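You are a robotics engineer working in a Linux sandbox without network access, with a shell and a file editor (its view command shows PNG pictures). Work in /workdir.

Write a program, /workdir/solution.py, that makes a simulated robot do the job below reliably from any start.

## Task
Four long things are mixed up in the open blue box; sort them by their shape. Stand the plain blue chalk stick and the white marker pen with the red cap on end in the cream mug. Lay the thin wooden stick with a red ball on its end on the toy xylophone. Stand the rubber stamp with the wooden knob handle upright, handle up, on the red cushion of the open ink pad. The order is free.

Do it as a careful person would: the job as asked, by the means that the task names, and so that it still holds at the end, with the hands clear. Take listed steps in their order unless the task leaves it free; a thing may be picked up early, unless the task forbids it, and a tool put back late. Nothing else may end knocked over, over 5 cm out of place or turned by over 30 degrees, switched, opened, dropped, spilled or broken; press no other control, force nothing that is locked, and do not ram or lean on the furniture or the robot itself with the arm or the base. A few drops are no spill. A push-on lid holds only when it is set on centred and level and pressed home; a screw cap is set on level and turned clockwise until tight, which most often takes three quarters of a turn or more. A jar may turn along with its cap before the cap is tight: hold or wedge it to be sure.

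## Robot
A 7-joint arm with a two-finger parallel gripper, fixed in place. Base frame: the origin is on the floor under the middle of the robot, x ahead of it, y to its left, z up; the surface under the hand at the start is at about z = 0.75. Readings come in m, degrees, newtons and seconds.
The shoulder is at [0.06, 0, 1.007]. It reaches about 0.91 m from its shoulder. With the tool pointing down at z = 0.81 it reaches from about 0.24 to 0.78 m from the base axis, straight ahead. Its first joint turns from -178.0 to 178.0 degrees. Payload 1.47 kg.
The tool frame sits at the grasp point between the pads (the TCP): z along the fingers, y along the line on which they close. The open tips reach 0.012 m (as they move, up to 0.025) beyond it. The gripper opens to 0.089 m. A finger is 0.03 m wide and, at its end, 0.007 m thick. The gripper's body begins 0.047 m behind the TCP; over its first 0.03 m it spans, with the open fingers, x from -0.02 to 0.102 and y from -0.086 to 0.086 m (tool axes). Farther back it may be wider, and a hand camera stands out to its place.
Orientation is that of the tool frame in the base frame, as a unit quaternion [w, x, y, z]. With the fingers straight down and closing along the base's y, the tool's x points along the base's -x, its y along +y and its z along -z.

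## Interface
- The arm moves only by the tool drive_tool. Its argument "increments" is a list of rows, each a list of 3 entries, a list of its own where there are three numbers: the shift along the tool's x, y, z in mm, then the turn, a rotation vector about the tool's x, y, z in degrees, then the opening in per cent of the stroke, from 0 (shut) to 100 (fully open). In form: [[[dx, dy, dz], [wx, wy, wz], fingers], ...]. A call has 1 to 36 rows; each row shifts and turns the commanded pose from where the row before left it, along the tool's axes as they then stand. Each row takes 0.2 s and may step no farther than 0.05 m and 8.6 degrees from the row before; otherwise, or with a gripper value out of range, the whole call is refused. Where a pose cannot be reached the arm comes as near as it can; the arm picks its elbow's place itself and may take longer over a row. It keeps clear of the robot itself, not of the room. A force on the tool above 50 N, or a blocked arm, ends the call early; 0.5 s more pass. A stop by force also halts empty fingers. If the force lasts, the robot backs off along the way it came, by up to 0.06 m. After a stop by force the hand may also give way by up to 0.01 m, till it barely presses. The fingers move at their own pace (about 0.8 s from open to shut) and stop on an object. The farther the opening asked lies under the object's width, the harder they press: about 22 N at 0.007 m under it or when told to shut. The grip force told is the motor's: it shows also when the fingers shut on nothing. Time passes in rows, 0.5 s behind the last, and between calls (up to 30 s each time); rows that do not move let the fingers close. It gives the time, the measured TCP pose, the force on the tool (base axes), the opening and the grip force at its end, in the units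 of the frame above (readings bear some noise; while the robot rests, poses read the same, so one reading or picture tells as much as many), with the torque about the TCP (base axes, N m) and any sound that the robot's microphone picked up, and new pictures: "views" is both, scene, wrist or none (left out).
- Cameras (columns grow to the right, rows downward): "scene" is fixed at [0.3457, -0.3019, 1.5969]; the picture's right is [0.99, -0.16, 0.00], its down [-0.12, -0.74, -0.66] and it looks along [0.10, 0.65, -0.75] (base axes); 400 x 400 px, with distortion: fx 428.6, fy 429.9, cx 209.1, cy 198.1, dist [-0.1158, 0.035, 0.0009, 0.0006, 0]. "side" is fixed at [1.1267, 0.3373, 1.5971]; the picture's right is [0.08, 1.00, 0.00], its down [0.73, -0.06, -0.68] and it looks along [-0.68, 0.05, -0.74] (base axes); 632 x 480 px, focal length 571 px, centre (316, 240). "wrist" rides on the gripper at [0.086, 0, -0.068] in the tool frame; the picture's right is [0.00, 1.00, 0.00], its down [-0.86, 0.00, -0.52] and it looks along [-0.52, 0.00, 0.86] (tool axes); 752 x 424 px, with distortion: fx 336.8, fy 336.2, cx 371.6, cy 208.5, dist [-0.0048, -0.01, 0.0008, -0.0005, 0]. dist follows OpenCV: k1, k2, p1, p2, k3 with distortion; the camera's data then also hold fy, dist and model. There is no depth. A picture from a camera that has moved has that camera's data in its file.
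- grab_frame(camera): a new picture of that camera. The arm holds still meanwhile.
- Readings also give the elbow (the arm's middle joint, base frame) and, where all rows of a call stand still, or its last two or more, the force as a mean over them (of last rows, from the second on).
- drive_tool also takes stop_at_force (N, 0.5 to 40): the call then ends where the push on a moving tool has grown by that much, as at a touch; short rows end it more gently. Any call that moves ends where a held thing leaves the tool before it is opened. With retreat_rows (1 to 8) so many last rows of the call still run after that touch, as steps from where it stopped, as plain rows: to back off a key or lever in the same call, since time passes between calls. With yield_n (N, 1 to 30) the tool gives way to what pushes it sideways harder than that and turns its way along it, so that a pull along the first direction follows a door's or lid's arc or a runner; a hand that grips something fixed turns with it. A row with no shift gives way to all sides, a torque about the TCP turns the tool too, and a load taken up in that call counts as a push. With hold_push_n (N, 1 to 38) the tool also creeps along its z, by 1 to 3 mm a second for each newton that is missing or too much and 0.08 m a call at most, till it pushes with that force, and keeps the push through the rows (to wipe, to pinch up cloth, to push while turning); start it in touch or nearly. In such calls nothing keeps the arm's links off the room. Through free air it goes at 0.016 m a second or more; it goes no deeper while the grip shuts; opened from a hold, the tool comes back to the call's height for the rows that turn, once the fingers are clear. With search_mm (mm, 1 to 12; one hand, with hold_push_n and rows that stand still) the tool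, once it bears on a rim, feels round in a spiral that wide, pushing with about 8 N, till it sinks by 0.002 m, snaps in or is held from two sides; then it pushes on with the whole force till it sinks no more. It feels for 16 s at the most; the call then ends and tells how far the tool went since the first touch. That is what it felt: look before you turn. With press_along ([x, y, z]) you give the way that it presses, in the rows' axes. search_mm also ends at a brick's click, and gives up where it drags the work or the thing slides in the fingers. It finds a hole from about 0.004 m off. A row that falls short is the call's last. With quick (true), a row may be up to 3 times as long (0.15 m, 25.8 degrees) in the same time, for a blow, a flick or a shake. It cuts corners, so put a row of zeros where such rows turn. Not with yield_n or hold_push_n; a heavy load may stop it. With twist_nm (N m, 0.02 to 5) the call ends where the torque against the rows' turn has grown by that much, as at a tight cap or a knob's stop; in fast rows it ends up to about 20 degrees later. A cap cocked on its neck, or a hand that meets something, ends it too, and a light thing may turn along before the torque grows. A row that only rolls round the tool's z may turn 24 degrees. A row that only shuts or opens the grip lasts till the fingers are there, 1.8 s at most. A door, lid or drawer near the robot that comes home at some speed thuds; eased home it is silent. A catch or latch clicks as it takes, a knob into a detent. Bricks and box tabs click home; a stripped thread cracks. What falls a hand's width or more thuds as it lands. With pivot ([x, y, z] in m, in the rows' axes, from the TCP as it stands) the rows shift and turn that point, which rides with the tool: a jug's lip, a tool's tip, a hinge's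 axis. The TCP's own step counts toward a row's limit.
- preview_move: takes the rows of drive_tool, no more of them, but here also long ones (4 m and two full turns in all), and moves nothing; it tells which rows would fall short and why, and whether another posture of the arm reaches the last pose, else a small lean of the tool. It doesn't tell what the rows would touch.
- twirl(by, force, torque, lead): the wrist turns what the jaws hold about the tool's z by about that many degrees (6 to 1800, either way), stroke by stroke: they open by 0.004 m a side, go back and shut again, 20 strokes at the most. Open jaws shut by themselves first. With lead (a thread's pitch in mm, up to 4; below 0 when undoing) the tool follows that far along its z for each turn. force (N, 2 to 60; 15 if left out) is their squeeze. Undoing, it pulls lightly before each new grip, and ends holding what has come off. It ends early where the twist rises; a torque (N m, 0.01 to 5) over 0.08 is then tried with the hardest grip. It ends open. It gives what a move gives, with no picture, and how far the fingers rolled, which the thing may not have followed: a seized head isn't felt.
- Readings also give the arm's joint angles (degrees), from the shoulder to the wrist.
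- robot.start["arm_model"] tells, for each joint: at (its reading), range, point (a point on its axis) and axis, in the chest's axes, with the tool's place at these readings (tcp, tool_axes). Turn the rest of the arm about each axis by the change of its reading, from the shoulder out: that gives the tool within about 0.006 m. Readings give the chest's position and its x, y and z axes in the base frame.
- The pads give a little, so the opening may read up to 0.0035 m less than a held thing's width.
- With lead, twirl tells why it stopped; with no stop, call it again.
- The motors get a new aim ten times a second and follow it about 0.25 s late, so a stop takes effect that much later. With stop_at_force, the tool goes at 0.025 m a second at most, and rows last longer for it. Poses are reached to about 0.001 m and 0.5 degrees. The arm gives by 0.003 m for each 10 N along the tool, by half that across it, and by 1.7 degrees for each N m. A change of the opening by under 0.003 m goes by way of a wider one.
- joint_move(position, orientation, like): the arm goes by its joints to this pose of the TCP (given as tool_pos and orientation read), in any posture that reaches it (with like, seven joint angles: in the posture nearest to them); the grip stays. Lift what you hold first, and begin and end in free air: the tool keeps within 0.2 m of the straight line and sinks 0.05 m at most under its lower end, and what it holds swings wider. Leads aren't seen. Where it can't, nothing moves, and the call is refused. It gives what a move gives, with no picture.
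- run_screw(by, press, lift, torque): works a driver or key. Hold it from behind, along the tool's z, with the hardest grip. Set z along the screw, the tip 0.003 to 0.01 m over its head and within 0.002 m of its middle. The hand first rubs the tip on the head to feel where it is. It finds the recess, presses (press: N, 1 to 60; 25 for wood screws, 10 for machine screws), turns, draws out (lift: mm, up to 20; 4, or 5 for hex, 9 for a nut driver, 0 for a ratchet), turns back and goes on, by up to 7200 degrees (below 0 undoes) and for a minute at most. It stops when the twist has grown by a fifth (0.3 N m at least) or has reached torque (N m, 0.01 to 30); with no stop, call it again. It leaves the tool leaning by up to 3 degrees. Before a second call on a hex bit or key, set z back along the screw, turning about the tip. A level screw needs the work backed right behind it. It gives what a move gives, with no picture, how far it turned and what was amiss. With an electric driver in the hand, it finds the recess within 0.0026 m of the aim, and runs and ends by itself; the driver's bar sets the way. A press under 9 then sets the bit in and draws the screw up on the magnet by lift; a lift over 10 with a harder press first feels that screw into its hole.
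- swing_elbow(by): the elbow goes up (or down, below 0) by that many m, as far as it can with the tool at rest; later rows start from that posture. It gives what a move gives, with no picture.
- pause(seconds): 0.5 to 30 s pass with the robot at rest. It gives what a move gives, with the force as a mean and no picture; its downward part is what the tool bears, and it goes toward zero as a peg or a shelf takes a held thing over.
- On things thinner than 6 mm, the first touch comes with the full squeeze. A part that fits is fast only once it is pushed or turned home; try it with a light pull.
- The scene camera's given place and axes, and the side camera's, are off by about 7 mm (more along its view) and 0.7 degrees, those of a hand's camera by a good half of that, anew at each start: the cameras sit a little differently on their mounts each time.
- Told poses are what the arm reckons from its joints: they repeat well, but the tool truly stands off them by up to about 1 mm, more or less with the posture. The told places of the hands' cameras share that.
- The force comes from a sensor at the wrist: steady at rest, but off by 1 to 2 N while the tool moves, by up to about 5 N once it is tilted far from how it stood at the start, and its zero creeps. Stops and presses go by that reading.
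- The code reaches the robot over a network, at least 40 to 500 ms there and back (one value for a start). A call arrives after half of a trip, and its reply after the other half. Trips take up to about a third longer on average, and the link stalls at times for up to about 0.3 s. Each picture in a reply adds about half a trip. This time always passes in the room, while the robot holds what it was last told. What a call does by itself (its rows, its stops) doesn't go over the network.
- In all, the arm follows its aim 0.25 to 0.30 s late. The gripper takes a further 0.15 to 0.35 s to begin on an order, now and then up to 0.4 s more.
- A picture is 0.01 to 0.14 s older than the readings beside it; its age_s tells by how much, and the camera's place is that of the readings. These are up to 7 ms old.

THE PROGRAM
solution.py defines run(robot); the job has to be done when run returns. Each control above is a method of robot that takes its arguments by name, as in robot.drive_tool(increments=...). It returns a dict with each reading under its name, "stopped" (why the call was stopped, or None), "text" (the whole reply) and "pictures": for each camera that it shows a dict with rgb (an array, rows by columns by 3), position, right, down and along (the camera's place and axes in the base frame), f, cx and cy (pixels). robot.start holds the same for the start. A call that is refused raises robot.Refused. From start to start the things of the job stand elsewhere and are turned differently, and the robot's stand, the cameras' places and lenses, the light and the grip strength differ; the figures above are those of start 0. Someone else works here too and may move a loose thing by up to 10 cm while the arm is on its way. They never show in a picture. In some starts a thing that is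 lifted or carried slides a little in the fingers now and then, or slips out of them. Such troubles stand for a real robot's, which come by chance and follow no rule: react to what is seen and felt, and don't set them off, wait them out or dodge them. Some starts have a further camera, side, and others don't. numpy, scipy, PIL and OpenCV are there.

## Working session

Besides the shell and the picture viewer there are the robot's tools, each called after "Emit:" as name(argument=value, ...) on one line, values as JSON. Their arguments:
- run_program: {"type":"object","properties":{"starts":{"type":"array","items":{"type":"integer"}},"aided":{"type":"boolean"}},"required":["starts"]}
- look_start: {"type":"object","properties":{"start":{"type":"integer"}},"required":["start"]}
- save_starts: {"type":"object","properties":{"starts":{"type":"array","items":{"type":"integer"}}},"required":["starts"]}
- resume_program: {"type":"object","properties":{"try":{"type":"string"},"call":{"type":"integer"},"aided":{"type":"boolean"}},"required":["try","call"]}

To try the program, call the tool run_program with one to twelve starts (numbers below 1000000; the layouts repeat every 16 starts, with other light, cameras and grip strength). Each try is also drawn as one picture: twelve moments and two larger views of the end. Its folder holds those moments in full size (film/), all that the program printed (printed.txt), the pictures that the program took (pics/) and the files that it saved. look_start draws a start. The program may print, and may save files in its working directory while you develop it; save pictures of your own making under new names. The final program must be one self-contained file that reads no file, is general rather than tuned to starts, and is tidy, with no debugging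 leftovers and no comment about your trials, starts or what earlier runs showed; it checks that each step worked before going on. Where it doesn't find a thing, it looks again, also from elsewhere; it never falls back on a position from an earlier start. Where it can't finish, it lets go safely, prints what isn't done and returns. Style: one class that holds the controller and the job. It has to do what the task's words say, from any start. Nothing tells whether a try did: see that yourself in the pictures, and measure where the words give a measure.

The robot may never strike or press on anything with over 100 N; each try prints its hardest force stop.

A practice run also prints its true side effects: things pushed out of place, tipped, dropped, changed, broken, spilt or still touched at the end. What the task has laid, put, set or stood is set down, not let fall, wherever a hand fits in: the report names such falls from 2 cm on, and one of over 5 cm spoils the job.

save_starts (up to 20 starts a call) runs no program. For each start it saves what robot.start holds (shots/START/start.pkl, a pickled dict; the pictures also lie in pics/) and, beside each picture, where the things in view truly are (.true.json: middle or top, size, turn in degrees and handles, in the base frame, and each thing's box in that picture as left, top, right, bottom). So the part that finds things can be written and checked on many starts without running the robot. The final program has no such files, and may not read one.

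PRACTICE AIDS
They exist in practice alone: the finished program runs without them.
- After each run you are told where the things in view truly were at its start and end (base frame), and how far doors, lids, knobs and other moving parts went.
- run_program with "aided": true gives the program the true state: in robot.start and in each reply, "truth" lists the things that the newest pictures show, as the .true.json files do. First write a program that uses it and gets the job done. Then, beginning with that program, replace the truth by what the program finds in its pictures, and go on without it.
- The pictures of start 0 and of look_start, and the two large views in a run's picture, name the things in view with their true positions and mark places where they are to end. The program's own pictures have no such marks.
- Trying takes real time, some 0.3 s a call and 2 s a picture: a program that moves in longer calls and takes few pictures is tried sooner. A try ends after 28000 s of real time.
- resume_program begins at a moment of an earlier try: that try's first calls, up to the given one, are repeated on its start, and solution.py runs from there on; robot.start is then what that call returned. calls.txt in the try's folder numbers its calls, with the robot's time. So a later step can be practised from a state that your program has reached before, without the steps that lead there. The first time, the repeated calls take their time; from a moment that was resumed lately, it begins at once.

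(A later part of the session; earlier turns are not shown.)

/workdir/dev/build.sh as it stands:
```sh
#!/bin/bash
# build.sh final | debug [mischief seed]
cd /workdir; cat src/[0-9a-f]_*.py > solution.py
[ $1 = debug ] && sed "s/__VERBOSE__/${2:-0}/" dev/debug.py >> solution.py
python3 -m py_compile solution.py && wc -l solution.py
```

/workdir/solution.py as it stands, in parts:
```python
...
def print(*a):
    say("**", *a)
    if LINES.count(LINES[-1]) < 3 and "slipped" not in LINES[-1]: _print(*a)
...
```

```bash
cd /workdir && sed -n 271,520p src/f_job.py; cat dev/debug.py; cat dev/ev2.sh
```

```text
        rival, rival_score = self.best_sighting([view], item, around(self.middle(item), 0.15))
        elsewhere = np.linalg.norm(carry(rival - pose, item.middle[None])[0, :2]) > 0.004
        if score < 0.14 / patience or (elsewhere and rival_score > score + 0.15 * patience):
            return False
        self.poses[item.name] = pose
        return True

    def update(self, views, target, sought):
        """Brings up to date the other things that views of a target show well."""
        for item in self.standing():
            if item is not sought and np.linalg.norm(self.middle(item) - target) < 0.16 and self.in_sight(views, item):
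                self.find(views, item, around(self.middle(item), 0.15))

    def inspect(self, item, target):
        """Looks closely for a thing near a target, and once more if it is well off it. Tells whether it is there."""
        for _ in range(3):
            views = self.look_at(target, 0.3)
            if not views:
                break
            self.update(views, target, item)
            if not self.find(views, item, around(target, 0.2)):
                break
            if around(target, 0.05)(self.middle(item)[None, :2]):
                return True
            target = self.middle(item)
        return False

    def locate(self, item):
        """Looks for a thing where it was, then from higher up and ever farther around. Tells whether it is found."""
        trace = self.middle(item) if item.name in self.poses else self.traces[item.name]
        if self.inspect(item, trace):
            return True
        rings = lathe((0, 0.22), sides=5), lathe((0, 0.45), sides=7)
        for target in trace + np.concatenate([np.zeros((1, 3)), *rings]):
            views = self.look_at(target, 0.45, ((0.04, 0.1), (-0.1, -0.1)))
            if views and self.find(views, item, around(target, 0.4)) and self.inspect(item, self.middle(item)):
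                return True
        print(f"the {item.name} is not to be seen")
        self.lose(item, trace)
        return False

    def survey(self):
        """Finds the box, from views of it the camera's true mount, and then everything else."""
        picture = self.robot.start["pictures"]["scene"]
        scene = make_view(picture, table_white(picture["rgb"]), told_pose(picture))
        guess = best_of(search([scene], BOX, around(self.arm.shoulder, 0.9), TABLE, BOX.rests))[0]
        self.traces[BOX.name] = np.r_[(self.tool if guess is None else guess)[:2, 3], TABLE + 0.05]
        if not self.locate(BOX):
            raise RuntimeError("nothing can be sorted without the box")
        box = self.middle(BOX)
        wide = [view for angle, reach in ((28, 0.58), (0, 0.62), (-28, 0.58), (-10, 0.35)) for view in
                self.look_at(turn("z", heading(box) + angle)[:3, 0] * reach + TABLE * UP, 0.58, [(0, 0)])]
        close = self.look_at(box, 0.33, ((-0.04, 0.04), (-0.06, 0), (-0.04, -0.04)), (-80, 0, 80))
        correction, self.poses[BOX.name] = fit_camera(wide + close, BOX.parts, self.poses[BOX.name])
        self.mount, self.box_at_first = self.mount @ correction, self.middle(BOX)
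        self.clutter = clutter_heights(wide + close)
        for item in HOLDERS[1:] + LONG_THINGS:
            self.traces[item.name] = box
            self.find(close if item.name in HOMES else wide, item, around(box, 0.2 if item.name in HOMES else 0.8))

    # ---- handling

    def check_hold(self, view):
        """Notes how a load for the narrow mug sits in the fingers now. For the others, touch will do."""
        if HOMES[self.load.name] is MUG:
            points = carry(self.tool @ self.held, self.load.points)
            for holder in (BOX, MUG):
                if holder.name in self.poses and over(self.bodies(holder)[0],
                                                      points[points[:, 2] < TABLE + holder.length]).any():
                    view = masked(view, within=[self.mouth(holder, 0.15)])
            self.held = fit_in_hand(view, self.load, self.held)

    def world(self, item):
        """The planner's picture of everything but one thing."""
        others = [other for other in self.standing() if other is not item]
        return make_world(self.arm, {other.name: self.poses[other.name] for other in others},
                          [body for other in others for body in self.bodies(other)], self.clutter)

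    def descend(self, item, aim, watched, heights):
        """Comes down in steps to heights above the tool pose that aim gives, with a look before each.

        watched is the thing that the aim depends on, if any."""
        planned = aim()
        self.travel(planned)
        for height in heights:
            view = self.look()
            if watched and height == heights[0] and not self.in_sight([view], watched):
                if not self.locate(watched):
                    raise RuntimeError(f"the {watched.name} is gone")
                self.travel(planned)
                view = self.look()
            if self.load:
                self.check_hold(view)
            if watched and not self.confirm(view, watched, 1 + self.setbacks[item.name] / 3):
                raise RuntimeError(f"the {watched.name} has moved")
            distance, angle = apart(planned, aim())
            if distance > 0.008 or angle > 8:
                raise RuntimeError(f"the way planned for the {item.name} no longer fits")
            level = shift(z=self.tool[2, 3] - aim()[2, 3]) @ aim()
            self.move(np.r_[between(self.tool, level, 0.004), between(level, shift(z=height) @ aim(), 0.005)],
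                      stop_at_force=6)

    def take(self, item):
        """Lifts a thing out with a hold that serves to put it away. False if there is no such hold."""
        world = self.world(item)
        holds = grasps(world, item, self.poses[item.name])
        holds.costs += self.random.uniform(0, min(0.2 * self.setbacks[item.name], 2), len(holds.costs))
        move = plan(world, item, holds)
        if not move:
            return False
        grip, width = invert(self.poses[item.name]) @ holds.tools[move[0]], holds.widths[move[0]]
        self.set_fingers(holds.openings[move[0]])
        self.descend(item, lambda: self.poses[item.name] @ grip, item, (0.04, 0.0))
        self.set_fingers(0.0)
        if not -0.005 < self.reading["gripper_width"] - width < 0.004:
            raise RuntimeError(f"the fingers have missed the {item.name}")
        self.load, self.held, self.width, self.origin = item, holds.held[move[0]], width, self.tool
        del self.poses[item.name]
        self.rise()
        self.check_hold(self.look())
        return True

    def drag(self, item):
        """Draws a thing that cannot be taken out into the open, with the tips of the shut fingers."""
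        stroke = drag_stroke(self.world(item), item, self.poses[item.name],
                             self.middle(BOX) - self.box_at_first, self.random)
        if stroke is None:
            raise RuntimeError(f"the {item.name} cannot be got at")
        touch = invert(self.poses[item.name]) @ stroke[0]
        self.set_fingers(0.0)
        self.descend(item, lambda: self.poses[item.name] @ touch, item, (0.012,))
        self.drive(between(self.tool, shift(z=-0.02) @ self.tool, 0.001), stop_at_force=3)
        if not self.reading["stopped"]:
            raise RuntimeError(f"the fingers have missed the {item.name}")
        self.move(between(self.tool, stroke[1] @ invert(stroke[0]) @ self.tool, 0.002), hold_push_n=4)

    def set_down(self):
        """Lowers the load to its goal, or to a stage on the way there, till it touches, and lets go."""
        item = self.load
        hold = SimpleNamespace(held=self.held[None], widths=np.array([self.width]), costs=np.zeros(1))
        move = plan(self.world(item), item, hold)
        if not move:
            raise RuntimeError(f"there is no clear way to set the {item.name} down")
        holder = HOMES[item.name] if move[2] else None
        home = self.poses[HOMES[item.name].name]

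        def aim():
            return (self.poses[holder.name] @ invert(home) @ move[1] if holder else move[1]) @ invert(self.held)

        self.descend(item, aim, holder, (0.06, 0.025))
        self.drive(between(self.tool, shift(z=-0.012) @ aim(), 0.001), stop_at_force=3)
        touched = self.reading["stopped"]
        self.check_hold(self.look())
        if not touched or apart(self.tool, aim())[0] > (0.015 if holder is MUG else 0.03):
            raise RuntimeError(f"the {item.name} has not come to rest where it should")
        self.poses[item.name] = aim() @ self.held
        self.load = None
        self.set_fingers(self.width + RELEASE_GAP)

    def deliver(self, item):
        """Sets the load down; where that fails, it looks for the place anew and tries again."""
        for again in (False, True, True):
            with self.trying(item):
                if again and not self.locate(HOMES[item.name]):
                    break
                self.set_down()
            if not self.load:
                break

    def withdraw(self):
        """Takes the hand up into free air, empty and open. A load is put back where it was taken."""
        if self.load:
            self.travel(self.origin)
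            self.drive(between(self.tool, self.origin, 0.002), stop_at_force=3)
            self.lose(self.load, self.origin[:3, 3])
            self.load = None
        if self.opening == 0 and self.reading["gripper_width"] > 0.002:
            self.set_fingers(self.reading["gripper_width"] + RELEASE_GAP)
        self.rise()
        if self.opening < STROKE:
            self.set_fingers(STROKE)

    def at_home(self, item):
        """Whether a thing was last seen as the task wants it."""
        if item.name not in self.poses or self.holder_of(item) is not HOMES[item.name]:
            return False
        pose, surface = self.poses[item.name], self.bodies(HOMES[item.name])[1]
        if abs(carry(pose, item.points)[:, 2].min() - surface[0, 2]) > 0.015:
            return False
        if item is STAMP:
            return pose[2, 2] > 0.98 and over(surface, carry(pose, item.bodies[0]), 0.001).all()
        if item is MALLET:
            return abs(pose[2, 2]) < 0.2 and over(surface, carry(pose, np.outer((0.08, 0.125), UP))).all()
        return abs(pose[2, 2]) > 0.75

    @contextmanager
    def trying(self, item=None):
        """Tells of a step that fails, counts it against a thing, and goes on behind it."""
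        try:
            yield
        except (RuntimeError, ValueError, self.robot.Refused) as setback:
            print(f"setback: {setback}")
            if item:
                self.setbacks[item.name] += 1

    def sort(self, item, may_drag):
        """Brings one thing to its place, starting over where a step fails. True if it was there already."""
        for attempt in range(ATTEMPTS):
            with self.trying(item):
                self.withdraw()
                if not self.locate(item):
                    break
                if self.at_home(item):
                    return attempt == 0
                if not self.locate(HOMES[item.name]):
                    break
                if self.take(item):
                    self.deliver(item)
                elif may_drag:
                    self.drag(item)
                else:
                    break
        return False

    def run(self):
        """Sorts all four things, round after round till one finds nothing left to do."""
        for round_number in range(ROUNDS):
            with self.trying():
                if self.clutter is None:
                    self.survey()
                # The marker waits for the chalk, which needs the empty mug.
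                if all([(item is not MARKER or self.at_home(CHALK) or round_number == ROUNDS - 1)
                        and self.sort(item, round_number > 0) for item in LONG_THINGS]):
                    break
        with self.trying():
            self.withdraw()
        undone = [item.name for item in LONG_THINGS if not self.at_home(item)]
        print(f"not done: {', '.join(undone)}" if undone else "all four things are in their places")


def run(robot):
    Sorter(robot).run()


# ======== development only ========
import pickle, time, traceback, zlib, base64
np.set_printoptions(precision=4, suppress=True, linewidth=200)
TRUE_NAMES = {"chalk": "chalk stick", "stamp": "rubber stamp", "marker": "marker pen", "mallet": "xylophone mallet",
              "blue box": "gift box", "mug": "mug", "ink pad": "ink pad", "xylophone": "toy xylophone"}
LOG, LINES = [], []
_print = print
def say(*a): LINES.append(" ".join(map(str, a)))
def print(*a):
    say("**", *a)
    if LINES.count(LINES[-1]) < 3 and "slipped" not in LINES[-1]: _print(*a)
class Spy:
    def __init__(self, robot):
        self._r = robot; self.start = robot.start; self.Refused = robot.Refused; self.n = 0
    def __getattr__(self, name):
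        f = getattr(self._r, name)
        def g(**k):
            try: r = f(**k); self.n += 1
            except self.Refused as e:
                self.n += 1; say(f"   [call {self.n}] REFUSED {e} {str(k)[:300]}"); raise
            if r.get("stopped"): say(f"   [call {self.n} t={r['clock']:.1f}] stopped: {r['stopped'][:50]} F={r['ft_force']} w={r['gripper_width']} z={r['tool_pos'][2]}")
            return r
        return g
class Debug(Sorter):
    last_truth = []; seen = {}
    def err(self, item, pose):
        t = next((t for t in self.last_truth if t["name"] == TRUE_NAMES[item.name]), None)
        if not t: return ""
        m = carry(pose, item.middle[None])[0] + (0.0035 * UP if item is MALLET else 0)
        if item is PAD: return f"err {1e3*(pose[:2,3]-t['top'][:2]).round(4)}" if 'top' in t else ""
        if item is MUG:
            a = np.radians(t['yaw']); c = np.array(t['centre'][:2]) - 0.0185*np.array([np.cos(a), np.sin(a)]) if 'centre' in t else np.array(t['top'][:2])
            return f"err {1e3*(pose[:2,3]-c).round(4)}"
        return f"err {1e3*(m-t['centre']).round(4)} tilt {t.get('tilt')}" if 'centre' in t else ""
    def look(self):
        v = super().look(); v.number = len(LOG)
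        self.last_truth = self.reading.get("truth") or []
        if isinstance(self.last_truth, dict): self.last_truth = self.last_truth.get("things", [])
        self.last_truth = [t for t in self.last_truth if t["name"] != "gift box" or BOX.name not in self.poses or np.linalg.norm(self.middle(BOX) - t.get("centre", 0)) < 0.15]
        for t in self.last_truth:
            if t["name"].startswith(("nail", "rice")) or (t["name"] == "gift box" and BOX.name not in self.poses): continue
            c = np.array(t.get('centre', t.get('top', [0, 0, 0]))); k = t['name'], 'centre' in t
            if k in self.seen and np.linalg.norm(c - self.seen[k][0]) > 0.006 and t['name'] not in self.seen[k][2] | {self.load and TRUE_NAMES[self.load.name]}:
                say(f"  TRUTH {t['name']} moved {1e3*(c-self.seen[k][0]).round(3)} between v{self.seen[k][1]} and v{v.number}")
            self.seen[k] = c, v.number, set()
        for e in self.seen.values(): e[2].add(self.load and TRUE_NAMES[self.load.name])
        LOG.append(dict(picture=self.reading["pictures"]["wrist"], tool=self.tool, mount=self.mount, white=self.white, width=self.reading["gripper_width"],
                        poses=dict(self.poses), load=self.load and self.load.name, held=self.held, truth=self.last_truth, call=self.robot.n, clock=self.reading["clock"],
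                        force=self.reading["ft_force"], moment=self.reading["moment"]))
        return v
    def mark(self):
        LOG[-1].update(after=dict(self.poses), held_after=self.held)
    def score(self, views, item):
        return "%.2f/%.2f" % likeness(self.views_of(views, item), item.parts, self.poses[item.name])
    def confirm(self, view, item, patience):
        before = self.poses[item.name]; ok = super().confirm(view, item, patience); self.mark()
        d = apart(before, self.poses[item.name])
        say(f"  confirm {item.name} v{view.number} {ok} {self.score([view], item)} moved {1e3*d[0]:.1f}mm {d[1]:.1f}deg {self.err(item, self.poses[item.name])}")
        return ok
    def find(self, views, item, *a):
        t0 = time.process_time(); ok = super().find(views, item, *a); self.mark()
        say(f"  find {item.name} v{[v.number for v in views]} {ok} {time.process_time()-t0:.1f}s", f"{self.score(views, item)} {self.middle(item).round(3)} up {self.poses[item.name][2,2]:.2f} {self.err(item, self.poses[item.name])}" if ok else "")
        return ok
    def check_hold(self, view):
        before = self.held; super().check_hold(view); self.mark(); d = apart(before @ shift(*self.load.middle), self.held @ shift(*self.load.middle))
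        t = next((t for t in self.last_truth if t["name"] == TRUE_NAMES[self.load.name]), None)
        say(f"  hold {self.load.name} v{view.number} moved {1e3*d[0]:.1f}mm {d[1]:.1f}deg w={self.reading['gripper_width']} {self.err(self.load, self.tool @ self.held)}")
        if t and 'centre' in t:
            off = t['centre'] - carry(self.tool @ self.held, self.load.middle[None])[0] - (0.0035 * UP if self.load is MALLET else 0)
            if np.linalg.norm(off) > 0.004:
                say(f"  SLID {self.load.name} v{view.number} base {1e3*off.round(4)} tool {1e3*(off@self.tool[:3,:3]).round(4)} tilt {t['tilt']} up {(self.tool@self.held)[2,2]:.2f}")
                if CHEAT: self.held = invert(self.tool) @ shift(*off) @ self.tool @ self.held
    def travel(self, tool):
        super().travel(tool); q = postures(self.arm, self.tool[None])[0][0]; d = np.abs(q - self.reading["joint angles"]).max()
        e = apart(self.tool, self.above(tool))
        if d > 12 or e[0] > 0.003 or e[1] > 1: say(f"  travel: off {1e3*e[0]:.1f}mm {e[1]:.1f}deg joints {self.reading['joint angles']} planned {q.round()}")
    def take(self, item):
        say(f"take {item.name} call {self.robot.n} t={self.reading['clock']:.0f}"); r = super().take(item)
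        if not r: say('** x: no plan')
        return r
    def drag(self, item):
        say(f'** x: drag {item.name} call {self.robot.n}'); super().drag(item); say(f"  drag end {self.tool[:3,3]} F={self.reading['ft_force']}")
    def set_down(self):
        say(f"set {self.load.name} call {self.robot.n} t={self.reading['clock']:.0f} lean {np.degrees(np.arccos(-self.tool[2,2])):.0f} w={self.reading['gripper_width']} grip={self.reading['gripper_force']}"); super().set_down()
    dropped = set()
    def deliver(self, item):
        if MISCHIEF and item.name not in self.dropped:
            self.dropped.add(item.name); rng = np.random.default_rng(int(1e4 * sum(self.robot.start["tool_pos"])) + len(self.dropped) + 7 * MISCHIEF); kind = rng.choice(3, p=PLACES)
            here = carry(self.tool @ self.held, item.middle[None])[0]; box = self.poses[BOX.name]
            to = [here, carry(box, np.array([[rng.uniform(-.1, .1), rng.uniform(-.05, .05), 0]]))[0], here + rng.uniform(.4, .8) * (self.middle(HOMES[item.name]) - here)][kind]
            if kind:
                try: self.travel(shift(to[0], to[1]) @ turn("z", rng.uniform(-50, 50)) @ shift(-here[0], -here[1]) @ self.tool)
                except RuntimeError as e: say(e)
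            say(f"** x: DROP {item.name} kind {kind} call {self.robot.n}")
            self.set_fingers(self.width + 0.006); self.set_fingers(0.0); self.check_grip()
        super().deliver(item)
CHEAT, MISCHIEF, PLACES = False, __VERBOSE__, (.35, .35, .3)
STATE = None
_stroke = drag_stroke
def drag_stroke(world, item, pose, *a):
    r = _stroke(world, item, pose, *a)
    if r: say(f"** x: stroke {1e3*(r[1]-r[0])[:2,3].round(3)} from {r[0][:3,3].round(3)} tip-thing {1e3*carry(invert(pose), carry(r[0], fingertip(0)*UP[None]))[0].round(3)} z {r[0][:3,2].round(2)} x {r[0][:3,0].round(2)}")
    return r
def scenario(s): pass
def run(robot):
    if STATE:
        st = pickle.loads(zlib.decompress(base64.b85decode(STATE))); now = robot.drive_tool(increments=[[[0,0,0],[0,0,0],min(100, 100*robot.start["gripper_width"]/STROKE)]], views="wrist")
        spy = Spy(robot); spy.start = {**st["start"], **now}; spy.start["chest position"] = st["start"]["chest position"]; s = Debug(spy); spy.n = st["call"] + 1
        s.mount, s.white, s.clutter, s.poses = st["mount"], st["white"], st["clutter"], st["poses"]; s.box_at_first = s.middle(BOX); s.traces = {i.name: s.middle(BOX) for i in HOLDERS + LONG_THINGS}
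    else: s = Debug(Spy(robot))
    try: scenario(s); s.run()
    except Exception: print(traceback.format_exc(limit=-4))
    print("end t", s.reading["clock"], "calls", s.robot.n, "pics", len(LOG), "cpu", round(time.process_time()))
    for e in LOG: e["picture"] = {**e["picture"], "rgb": cv2.imencode(".png", e["picture"]["rgb"])[1]}
    pickle.dump(dict(log=LOG, clutter=s.clutter, start={k: v for k, v in s.robot.start.items() if k != "pictures"}), open("log.pkl", "wb"))
    open("log.txt", "w").write("\n".join(LINES) + "\n")
#!/bin/bash
# the story of a run
for d in "$@"; do for r in /workdir/runs/$d; do echo "== $r"; python3 - $r/log.txt <<'P' | cut -c1-${W:-135} | sed -n "${S:-1},$((${S:-1}+${N:-40}))p"
import sys,re
L=open(sys.argv[1]).read().split('\n'); out=[]
for i,l in enumerate(L):
    if l.startswith('take') or 'x: drag' in l and 0:
        it=l.split()[1]; f=next((x for x in L[i::-1] if x.startswith(f'  find {it}')),''); out.append('T '+l.split()[3]+' '+re.sub(r' True \S+s','',f[7:]))
    elif l.startswith('set'): out.append('  '+' '.join(l.split()[:4]))
    elif re.search(r'\*\* |TRUTH|REFUSED|travel:',l) and 'slipped' not in l or 'SLID' in l and 'SLID' not in ''.join(L[i-4:i]): out.append('  '+l.strip().replace('setback: ',''))
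print('\n'.join(out))
P
done; done
```

```bash
cd /workdir && dev/build.sh debug 0 && cat dev/t16.py | head -70 && cd dev && (OMP_NUM_THREADS=1 nohup python3 t16.py 25 mallet:0 chalk:1 chalk:2 stamp:1 stamp:2 > /tmp/t16.out 2>&1 &)
```

```text
1637 solution.py
# planner coverage for things that lie anywhere in the box
from t5 import *
from multiprocessing import Pool
import os,collections
CL={}
def clutter_of(s):
    if not CL:
        if not os.path.exists('/tmp/CL.pkl'):
            pickle.dump({int(n.split('start')[1])%16:L['clutter'] for n,L,b in logs('02[01]_*') if L.get('clutter') is not None},open('/tmp/CL.pkl','wb'))
        CL.update(pickle.load(open('/tmp/CL.pkl','rb')))
    return CL.get(s)
def world_for(arm,P,it,s):
    return make_world(arm,P,[carry(P[o.name],b) for o in HOLDERS+LONG_THINGS if o is not it for b in o.bodies],clutter_of(s))
def scenario(k,name,rest):
    clutter_of(0); s=sorted(CL)[k%len(CL)]
    rng=np.random.default_rng(k); arm,P=poses_of(s); it=ITEMS[name]
    order=[o.name for o in LONG_THINGS]
    for o in LONG_THINGS:
        if o is not it and not (it is CHALK and o is MARKER) and (ALONE or order.index(o.name)<order.index(name)):
            w=world_for(arm,P,o,s); G,c=goals(w,o); P[o.name]=G[c.argmin()]
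    r=it.rests[rest]; pts=skin(it.bodies,.004)
    while 1:
        x,y,a=rng.uniform(-.13,.13),rng.uniform(-.08,.08),rng.uniform(0,360)
        T=shift(x,y,.004)@turn('z',a)@shift(*-carry(r,it.middle[None])[0,:2])@r
        if (np.abs(carry(T,it.points)[:,:2])<[.1335,.0835]).all():
            Q=carry(P[BOX.name]@T,pts)
            if not any(over(carry(P[o.name],b),Q).any() for o in LONG_THINGS if o is not it for b in o.bodies): break
    P[name]=P[BOX.name]@T; return arm,P,(x,y,a),s
def physics(P,it,T,d):
    B=invert(P[BOX.name]); p=P[it.name]; tip=carry(T,fingertip(0)*UP[None])[0]; inside=over(carry(P[BOX.name],BOX.bodies[0]),p[:3,3])
    def out(p): return (np.abs(carry(B@p,it.points)[:,:2])>[.1336,.0836]).any(1)&inside
    for k in range(20):
        q=shift(*d/20)@p; o=out(q)
        if o.any():
            c=carry(p,it.points)[o].mean(0); r=(tip-c)*[1,1,0]
            if np.linalg.norm(r)<.07: break
            q=shift(*c)@turn('z',np.degrees(np.cross(r,d/20)[2]/(r@r)))@shift(*-c)@p
            for _ in range(3):
                if out(q).any(): q=shift(*r/np.linalg.norm(r)*.0002)@q
            if out(q).any(): break
        p=q; tip=tip+d/20
    return p
def one(arg):
    k,name,rest=arg; arm,P,g,s=scenario(k,name,rest); it=ITEMS[name]; t0=time.time(); w=world_for(arm,P,it,s); way=''
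    G=goals(w,it)[0]
    for n in range(1,13):
        H=grasps(w,it,P[name])
        r=plan(w,it,H)
        if r is None:
            way+='D' if len(H.costs) else 'd'; st=drag_stroke(w,it,P[name],np.zeros(3),np.random.default_rng(n))
            if st is None: return name,rest,way+'-stuck',g,time.time()-t0,k
            d=st[1][:3,3]-st[0][:3,3]; ax=P[name][:3,2]*[1,1,0]; ax/=np.linalg.norm(ax)+1e-9
            if it.rolls: d=(d+ax*(d@ax))/2
            P[name]=physics(P,it,st[0],d); continue
        P[name]=r[1]
        if np.abs(G-r[1]).max((1,2)).min()<1e-9: return name,rest,way+'G',g,time.time()-t0,k
        way+=('B' if over(carry(P[BOX.name],BOX.bodies[0]),r[1][:3,3]) else 'T')+('^' if abs(r[1][2,2])>.9 else '_')
    return name,rest,way+'-loop',g,time.time()-t0,k
ALONE=int(os.environ.get('ALONE',1))
if __name__=='__main__':
    clutter_of(0); print(sorted(CL))
    N=int(sys.argv[1]); cases=[(c.split(':')[0],int(c.split(':')[1])) for c in sys.argv[2:]]
    R=[]
    for x in Pool(2).imap_unordered(one,[(k,n,r) for k in range(N) for n,r in cases]): R.append(x); print(x[5],x[:3],np.round(x[3],3),round(x[4]),file=open('/tmp/p16.txt','a'))
    pickle.dump(R,open('/tmp/R16.pkl','wb'))
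    for n,r in cases:
        g=[x for x in R if x[:2]==(n,r)]; print(n,r,dict(sorted(collections.Counter(x[2] for x in g).items())),f"t {np.mean([x[4] for x in g]):.1f} max {max(x[4] for x in g):.1f}")
```

Emit:
run_program(starts=[38,40,41], aided=true)

```text
start 38: the program ran to its end; ended at 564 s after 220 calls; force stops 0; side effects: none; picture: runs/024_start38/film.png
truly, at the start (base frame, m): chalk stick middle [0.485, -0.475, 0.802], turned -90.0 degrees; mug top [0.345, -0.607, 0.757], turned -75.0 degrees; rubber stamp middle [0.42, -0.485, 0.793], turned -90.0 degrees; ink pad top [0.375, 0.127, 0.764], turned -144.0 degrees; marker pen middle [0.45, -0.4, 0.763], turned 0.0 degrees; xylophone mallet middle [0.45, -0.328, 0.765], turned -32.0 degrees; toy xylophone middle [0.701, -0.372, 0.771], turned 175.0 degrees; gift box lid middle [0.599, -0.08, 0.839], turned -88.0 degrees; gift box middle [0.599, -0.08, 0.798], turned -88.0 degrees; ink pad middle [0.396, 0.098, 0.758], turned -144.0 degrees; gift box middle [0.45, -0.4, 0.798], turned -90.0 degrees
truly, at the end (base frame, m): chalk stick middle [0.34, -0.608, 0.805], turned 175.0 degrees; mug top [0.345, -0.607, 0.757], turned -75.0 degrees; rubber stamp middle [0.375, 0.127, 0.803], turned -142.0 degrees; ink pad top [0.375, 0.127, 0.764], turned -144.0 degrees; marker pen middle [0.366, -0.607, 0.824], turned 179.0 degrees; xylophone mallet middle [0.704, -0.365, 0.802], turned -96.0 degrees; toy xylophone middle [0.701, -0.372, 0.771], turned 175.0 degrees; mug middle [0.35, -0.624, 0.797], turned -75.0 degrees; gift box middle [0.45, -0.4, 0.798], turned -90.0 degrees; song book middle [0.611, -0.68, 0.756], turned -102.0 degrees
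truly, parts that move: rear wheels turns from 0 (shut) to 360 (open) degrees: -0 at the start, -0 to -0 on the way, -0 at the end; front wheels turns from 0 (shut) to 360 (open) degrees: -0 at the start, -0 to -0 on the way, -0 at the end; kitchen scale tare button slides from 0 (shut) to 2 (open) mm: -0 at the start, -0 to -0 on the way, -0 at the end
setback: the marker has moved
all four things are in their places
end t 563.7 calls 220 pics 86 cpu 35

start 40: the program ran to its end; ended at 573 s after 239 calls; force stops 0; side effects: none; picture: runs/024_start40/film.png
truly, at the start (base frame, m): chalk stick middle [0.485, 0.225, 0.802], turned -90.0 degrees; rubber stamp middle [0.42, 0.215, 0.793], turned -90.0 degrees; ink pad top [0.375, 0.609, 0.764], turned -112.0 degrees; marker pen middle [0.45, 0.3, 0.763], turned 0.0 degrees; xylophone mallet middle [0.45, 0.372, 0.765], turned -32.0 degrees; toy xylophone middle [0.641, 0.319, 0.771], turned 0.0 degrees; mug middle [0.238, 0.102, 0.797], turned 73.0 degrees; gift box middle [0.45, 0.3, 0.798], turned -90.0 degrees
truly, at the end (base frame, m): chalk stick middle [0.239, 0.08, 0.805], turned -63.0 degrees; rubber stamp middle [0.372, 0.611, 0.803], turned -110.0 degrees; ink pad top [0.375, 0.609, 0.764], turned -112.0 degrees; marker pen middle [0.225, 0.1, 0.824], turned -120.0 degrees; xylophone mallet middle [0.64, 0.309, 0.802], turned -91.0 degrees; toy xylophone middle [0.641, 0.319, 0.771], turned 0.0 degrees; mug middle [0.238, 0.102, 0.797], turned 73.0 degrees; rice cake bag middle [0.386, -0.289, 0.764], turned -167.0 degrees; gift box middle [0.45, 0.3, 0.798], turned -90.0 degrees; song book middle [0.611, 0.02, 0.756], turned -102.0 degrees; nail polish bottle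 cap middle [0.581, -0.217, 0.795], turned -90.0 degrees; nail polish bottle cap middle [0.527, -0.289, 0.795], turned -90.0 degrees; nail polish bottle cap middle [0.551, -0.268, 0.795], turned -90.0 degrees; nail polish bottle cap middle [0.575, -0.247, 0.795], turned -90.0 degrees; nail polish bottle middle [0.581, -0.217, 0.786], turned -90.0 degrees; rice cake bag middle [0.452, -0.34, 0.791], turned 179.0 degrees
truly, parts that move: rear wheels turns from 0 (shut) to 360 (open) degrees: -0 at the start, -0 to -0 on the way, -0 at the end; front wheels turns from 0 (shut) to 360 (open) degrees: -0 at the start, -0 to -0 on the way, -0 at the end
all four things are in their places
end t 572.9 calls 239 pics 94 cpu 38

start 41: the program ran to its end; ended at 561 s after 256 calls; force stops 0; side effects: none; picture: runs/024_start41/film.png
truly, at the start (base frame, m): chalk stick middle [0.535, 0.225, 0.802], turned -90.0 degrees; mug top [0.404, 0.056, 0.757], turned -83.0 degrees; rubber stamp middle [0.47, 0.215, 0.793], turned -90.0 degrees; ink pad top [0.415, 0.627, 0.764], turned -108.0 degrees; marker pen middle [0.5, 0.3, 0.763], turned 0.0 degrees; xylophone mallet middle [0.5, 0.372, 0.765], turned -32.0 degrees; toy xylophone middle [0.748, 0.261, 0.771], turned -111.0 degrees
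truly, at the end (base frame, m): chalk stick middle [0.406, 0.064, 0.805], turned -90.0 degrees; mug top [0.405, 0.058, 0.757], turned -82.0 degrees; rubber stamp middle [0.414, 0.628, 0.803], turned 71.0 degrees; ink pad top [0.415, 0.627, 0.764], turned -108.0 degrees; marker pen middle [0.401, 0.04, 0.824], turned 40.0 degrees; xylophone mallet middle [0.742, 0.264, 0.802], turned 159.0 degrees; toy xylophone middle [0.748, 0.261, 0.771], turned -111.0 degrees; mug middle [0.407, 0.041, 0.797], turned -82.0 degrees; rice cake bag middle [0.436, -0.289, 0.764], turned -167.0 degrees; nail polish bottle cap middle [0.631, -0.217, 0.795], turned -90.0 degrees; nail polish bottle cap middle [0.601, -0.268, 0.795], turned -90.0 degrees; nail polish bottle cap middle [0.577, -0.289, 0.795], turned -90.0 degrees; nail polish bottle cap middle [0.625, -0.247, 0.795], turned -90.0 degrees; song book middle [0.661, 0.02, 0.756], turned -102.0 degrees; nail polish bottle middle [0.631, -0.217, 0.786], turned -90.0 degrees; nail polish bottle cap middle [0.673, -0.205, 0.795], turned -90.0 degrees
truly, parts that move: rear wheels turns from 0 (shut) to 360 (open) degrees: -0 at the start, -0 to -0 on the way, -0 at the end; front wheels turns from 0 (shut) to 360 (open) degrees: -0 at the start, -0 to -0 on the way, -0 at the end
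setback: the marker has moved
all four things are in their places
end t 560.7 calls 256 pics 101 cpu 39
```

```bash
cd /workdir && cat /tmp/t16.out | cut -c1-400; N=45 dev/ev2.sh '024_*'
```

```text
[0, 1, 2, 3, 4, 5, 6, 7, 8, 9, 10, 11, 12, 13, 14, 15]
mallet 0 {'G': 21, 'dG': 2, 'ddG': 1, 'dddG': 1} t 0.8 max 6.1
chalk 1 {'B^G': 1, 'T_B^G': 9, 'dB^G': 2, 'dT_B^G': 12, 'ddB^G': 1} t 13.7 max 24.1
chalk 2 {'T^G': 3, 'T_B^G': 6, 'T_T^G': 2, 'dB^G': 2, 'dT^G': 3, 'dT_B^G': 2, 'dT_T^G': 5, 'ddT_T^G': 2} t 18.3 max 37.2
stamp 1 {'B_G': 6, 'G': 2, 'T_B_G': 1, 'T_G': 6, 'dB_G': 4, 'dG': 1, 'dT_B^G': 1, 'dT_B_G': 1, 'dT_G': 3} t 7.6 max 17.5
stamp 2 {'B_B^G': 3, 'B_G': 2, 'T_B^G': 3, 'T_B_B^G': 1, 'T_G': 5, 'dB_B^G': 4, 'dT_B^G': 3, 'dT_B_B^G': 1, 'dT_G': 2, 'ddB_G': 1} t 11.3 max 27.4
== /workdir/runs/024_start38
T 26 chalk v[9, 10] 0.82/1.00 [ 0.485 -0.475  0.802] up 1.00 err [ 0.3 -0.  -0. ] tilt 0
  set chalk call 35
T 59 stamp v[21, 22] 0.94/1.00 [ 0.42  -0.485  0.793] up 1.00 err [ 0.4 -0.2 -0. ] tilt 0
  set stamp call 68
T 90 mallet v[33, 34] 0.94/1.00 [ 0.45  -0.328  0.761] up 0.04 err [-0.   0.1 -0. ] tilt 0
  set mallet call 99
T 121 marker v[45, 46] 0.89/1.00 [ 0.45  -0.399  0.763] up 0.00 err [0.3 1.2 0. ] tilt 0
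  TRUTH marker pen moved [ 13. -48.   1.] between v49 and v50
  ** the marker has moved
T 140 marker v[53, 54] 0.90/1.00 [ 0.464 -0.448  0.763] up 0.00 err [ 0.6  0.2 -1. ] tilt 72
  set marker call 149
T 168 marker v[63, 64] 0.87/1.00 [ 0.45  -0.349  0.763] up -0.00 err [ 0.4 -0.2 -1. ] tilt 72
  set marker call 177
  ** all four things are in their places
  ** end t 563.7 calls 220 pics 86 cpu 35
== /workdir/runs/024_start40
T 27 chalk v[9, 10] 0.71/1.00 [0.485 0.226 0.802] up 1.00 err [-0.2  0.5 -0. ] tilt 0
  set chalk call 36
T 59 stamp v[21, 22] 0.94/1.00 [0.42  0.215 0.793] up 1.00 err [ 0.   0.3 -0. ] tilt 0
  set stamp call 68
  SLID stamp v29 base [-3.4 -0.9  2.7] tool [-0.1 -3.5 -2.7] tilt 8 up 1.00
T 90 mallet v[33, 34] 0.97/1.00 [0.45  0.372 0.761] up 0.04 err [-0.3 -0.1 -0. ] tilt 0
  set mallet call 99
T 122 marker v[45, 46] 0.88/1.00 [0.45  0.301 0.763] up 0.00 err [-0.   1.1 -0. ] tilt 0
  travel: off 0.7mm 0.3deg joints [25.3, 2.0, 16.2, 128.2, -8.3, 44.5, 47.3] planned [ 42.   2.  -0. 128.  -7.  44.  47.]
  set marker call 131
T 150 marker v[55, 56] 0.88/1.00 [0.451 0.249 0.763] up 0.00 err [-1.1  0.5 -0. ] tilt 0
T 172 marker v[63, 64] 0.88/1.00 [0.449 0.253 0.763] up 0.00 err [-1.6  0.3 -0. ] tilt 0
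  set marker call 181
  ** all four things are in their places
  ** end t 572.9 calls 239 pics 94 cpu 38
== /workdir/runs/024_start41
T 26 chalk v[9, 10] 0.77/1.00 [0.535 0.226 0.802] up 1.00 err [ 0.3  0.6 -0. ] tilt 0
  set chalk call 35
T 57 stamp v[21, 22] 0.94/1.00 [0.47  0.216 0.793] up 1.00 err [ 0.1  0.9 -0. ] tilt 0
  set stamp call 66
T 88 mallet v[33, 34] 0.96/1.00 [0.5   0.372 0.761] up 0.04 err [ 0.2  0.1 -0. ] tilt 0
  set mallet call 97
T 120 marker v[45, 46] 0.88/1.00 [0.5   0.301 0.763] up 0.00 err [ 0.4  1.1 -0. ] tilt 0
  TRUTH marker pen moved [-12.  88.  -1.] between v49 and v50
  ** the marker has moved
  travel: off 0.2mm 0.1deg joints [36.1, 0.0, 13.5, 130.4, -42.5, 25.0, 38.4] planned [ 50.  -0.  -0. 130. -42.  25.  38.]
T 139 marker v[53, 54] 0.85/1.00 [0.488 0.387 0.763] up 0.00 err [-0.3 -1.   1. ] tilt 162
  ** x: no plan
T 160 marker v[63, 64] 0.85/1.00 [0.488 0.387 0.763] up -0.00 err [ 0.1 -1.4  1. ] tilt 162
  ** x: no plan
  ** x: drag marker call 160
  ** x: stroke [ 10. -39.] from [0.485 0.395 0.795] tip-thing [-8. 12. 67.] z [-0.    0.14 -0.99] x [-0.    0.99  0.14]
  TRUTH marker pen moved [  5. -20.   2.] between v67 and v68
T 176 marker v[68, 69] 0.85/1.00 [0.493 0.368 0.763] up -0.00 err [ 0.1 -0.2 -1. ] tilt 72
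  set marker call 185
T 203 marker v[78, 79] 0.88/1.00 [0.501 0.249 0.763] up 0.00 err [ 0.6 -0.  -1. ] tilt 90
  set marker call 212
  ** all four things are in their places
  ** end t 560.7 calls 256 pics 101 cpu 39
```

View /workdir/runs/024_start41/film.png

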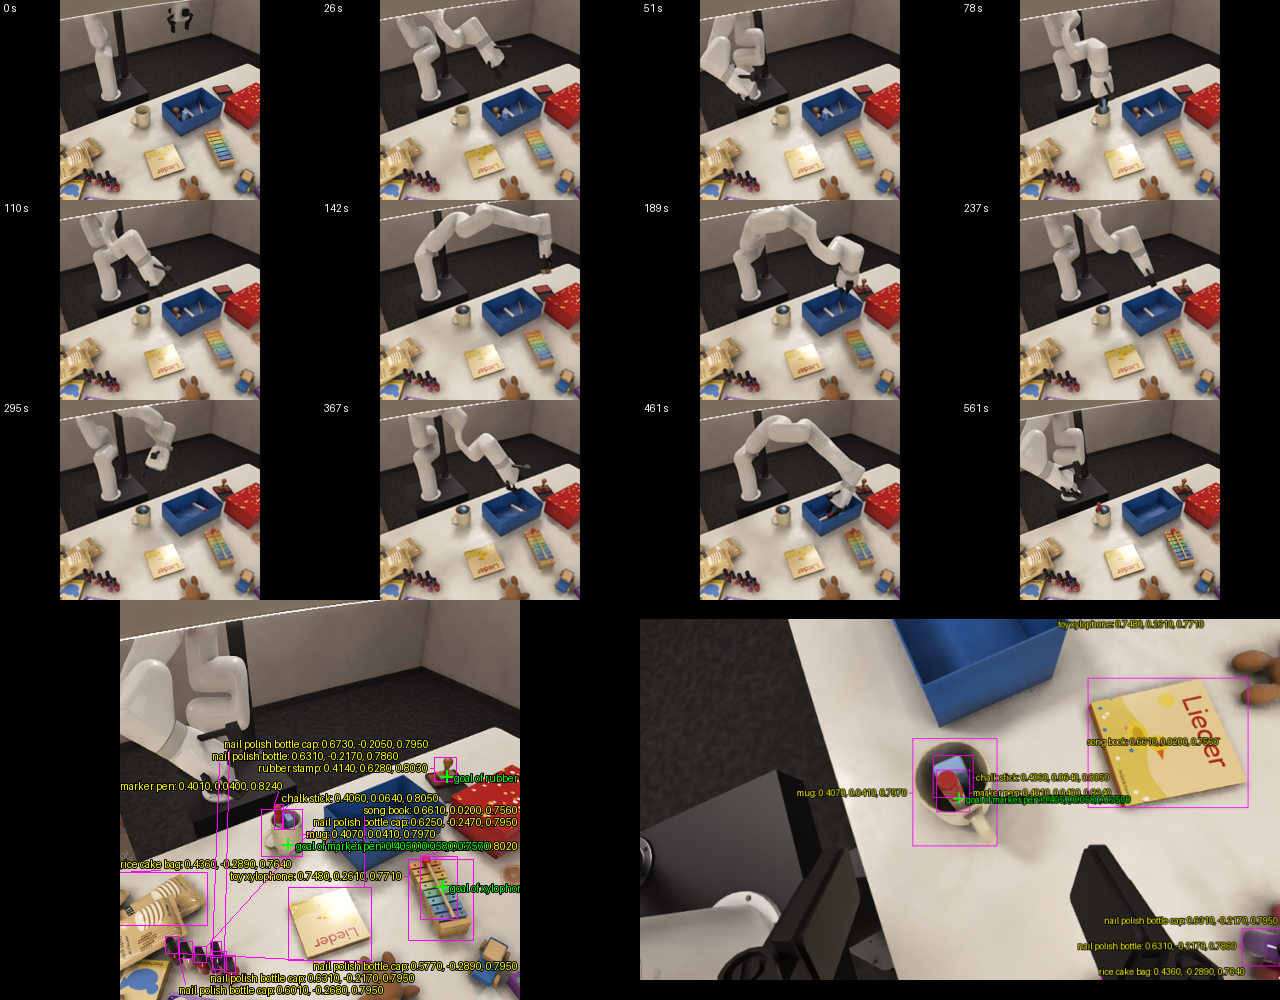

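```bash
cd /workdir && cp -r src dev/old/src6 && dev/build.sh final && awk 'length>120' solution.py | head; python3 -m pyflakes solution.py 2>&1 | head; grep -n -i "truth\|open(\|pickle\|debug\|trial\|start [0-9]" solution.py | head -20; python3 - <<'P'
import ast,re
src=open('/workdir/solution.py').read(); t=ast.parse(src)
names=[n.name for n in ast.walk(t) if isinstance(n,ast.FunctionDef)]+[x.id for n in t.body if isinstance(n,ast.Assign) for tg in n.targets for x in ast.walk(tg) if isinstance(x,ast.Name)]
print([n for n in names if len(re.findall(r'\b'+n+r'\b',src))<2])
print([n.name for n in ast.walk(t) if isinstance(n,ast.ClassDef)])
P
```

```text
1519 solution.py
python3.13: No module named pyflakes
551:        trials = best[:, None] + jitter
552:        rating = rough_likeness(views, parts, place(trials.reshape(-1, 3))).reshape(len(best), -1)
553:        best = trials[np.arange(len(best)), rating.argmax(1)]
['__init__']
['Sorter']
```

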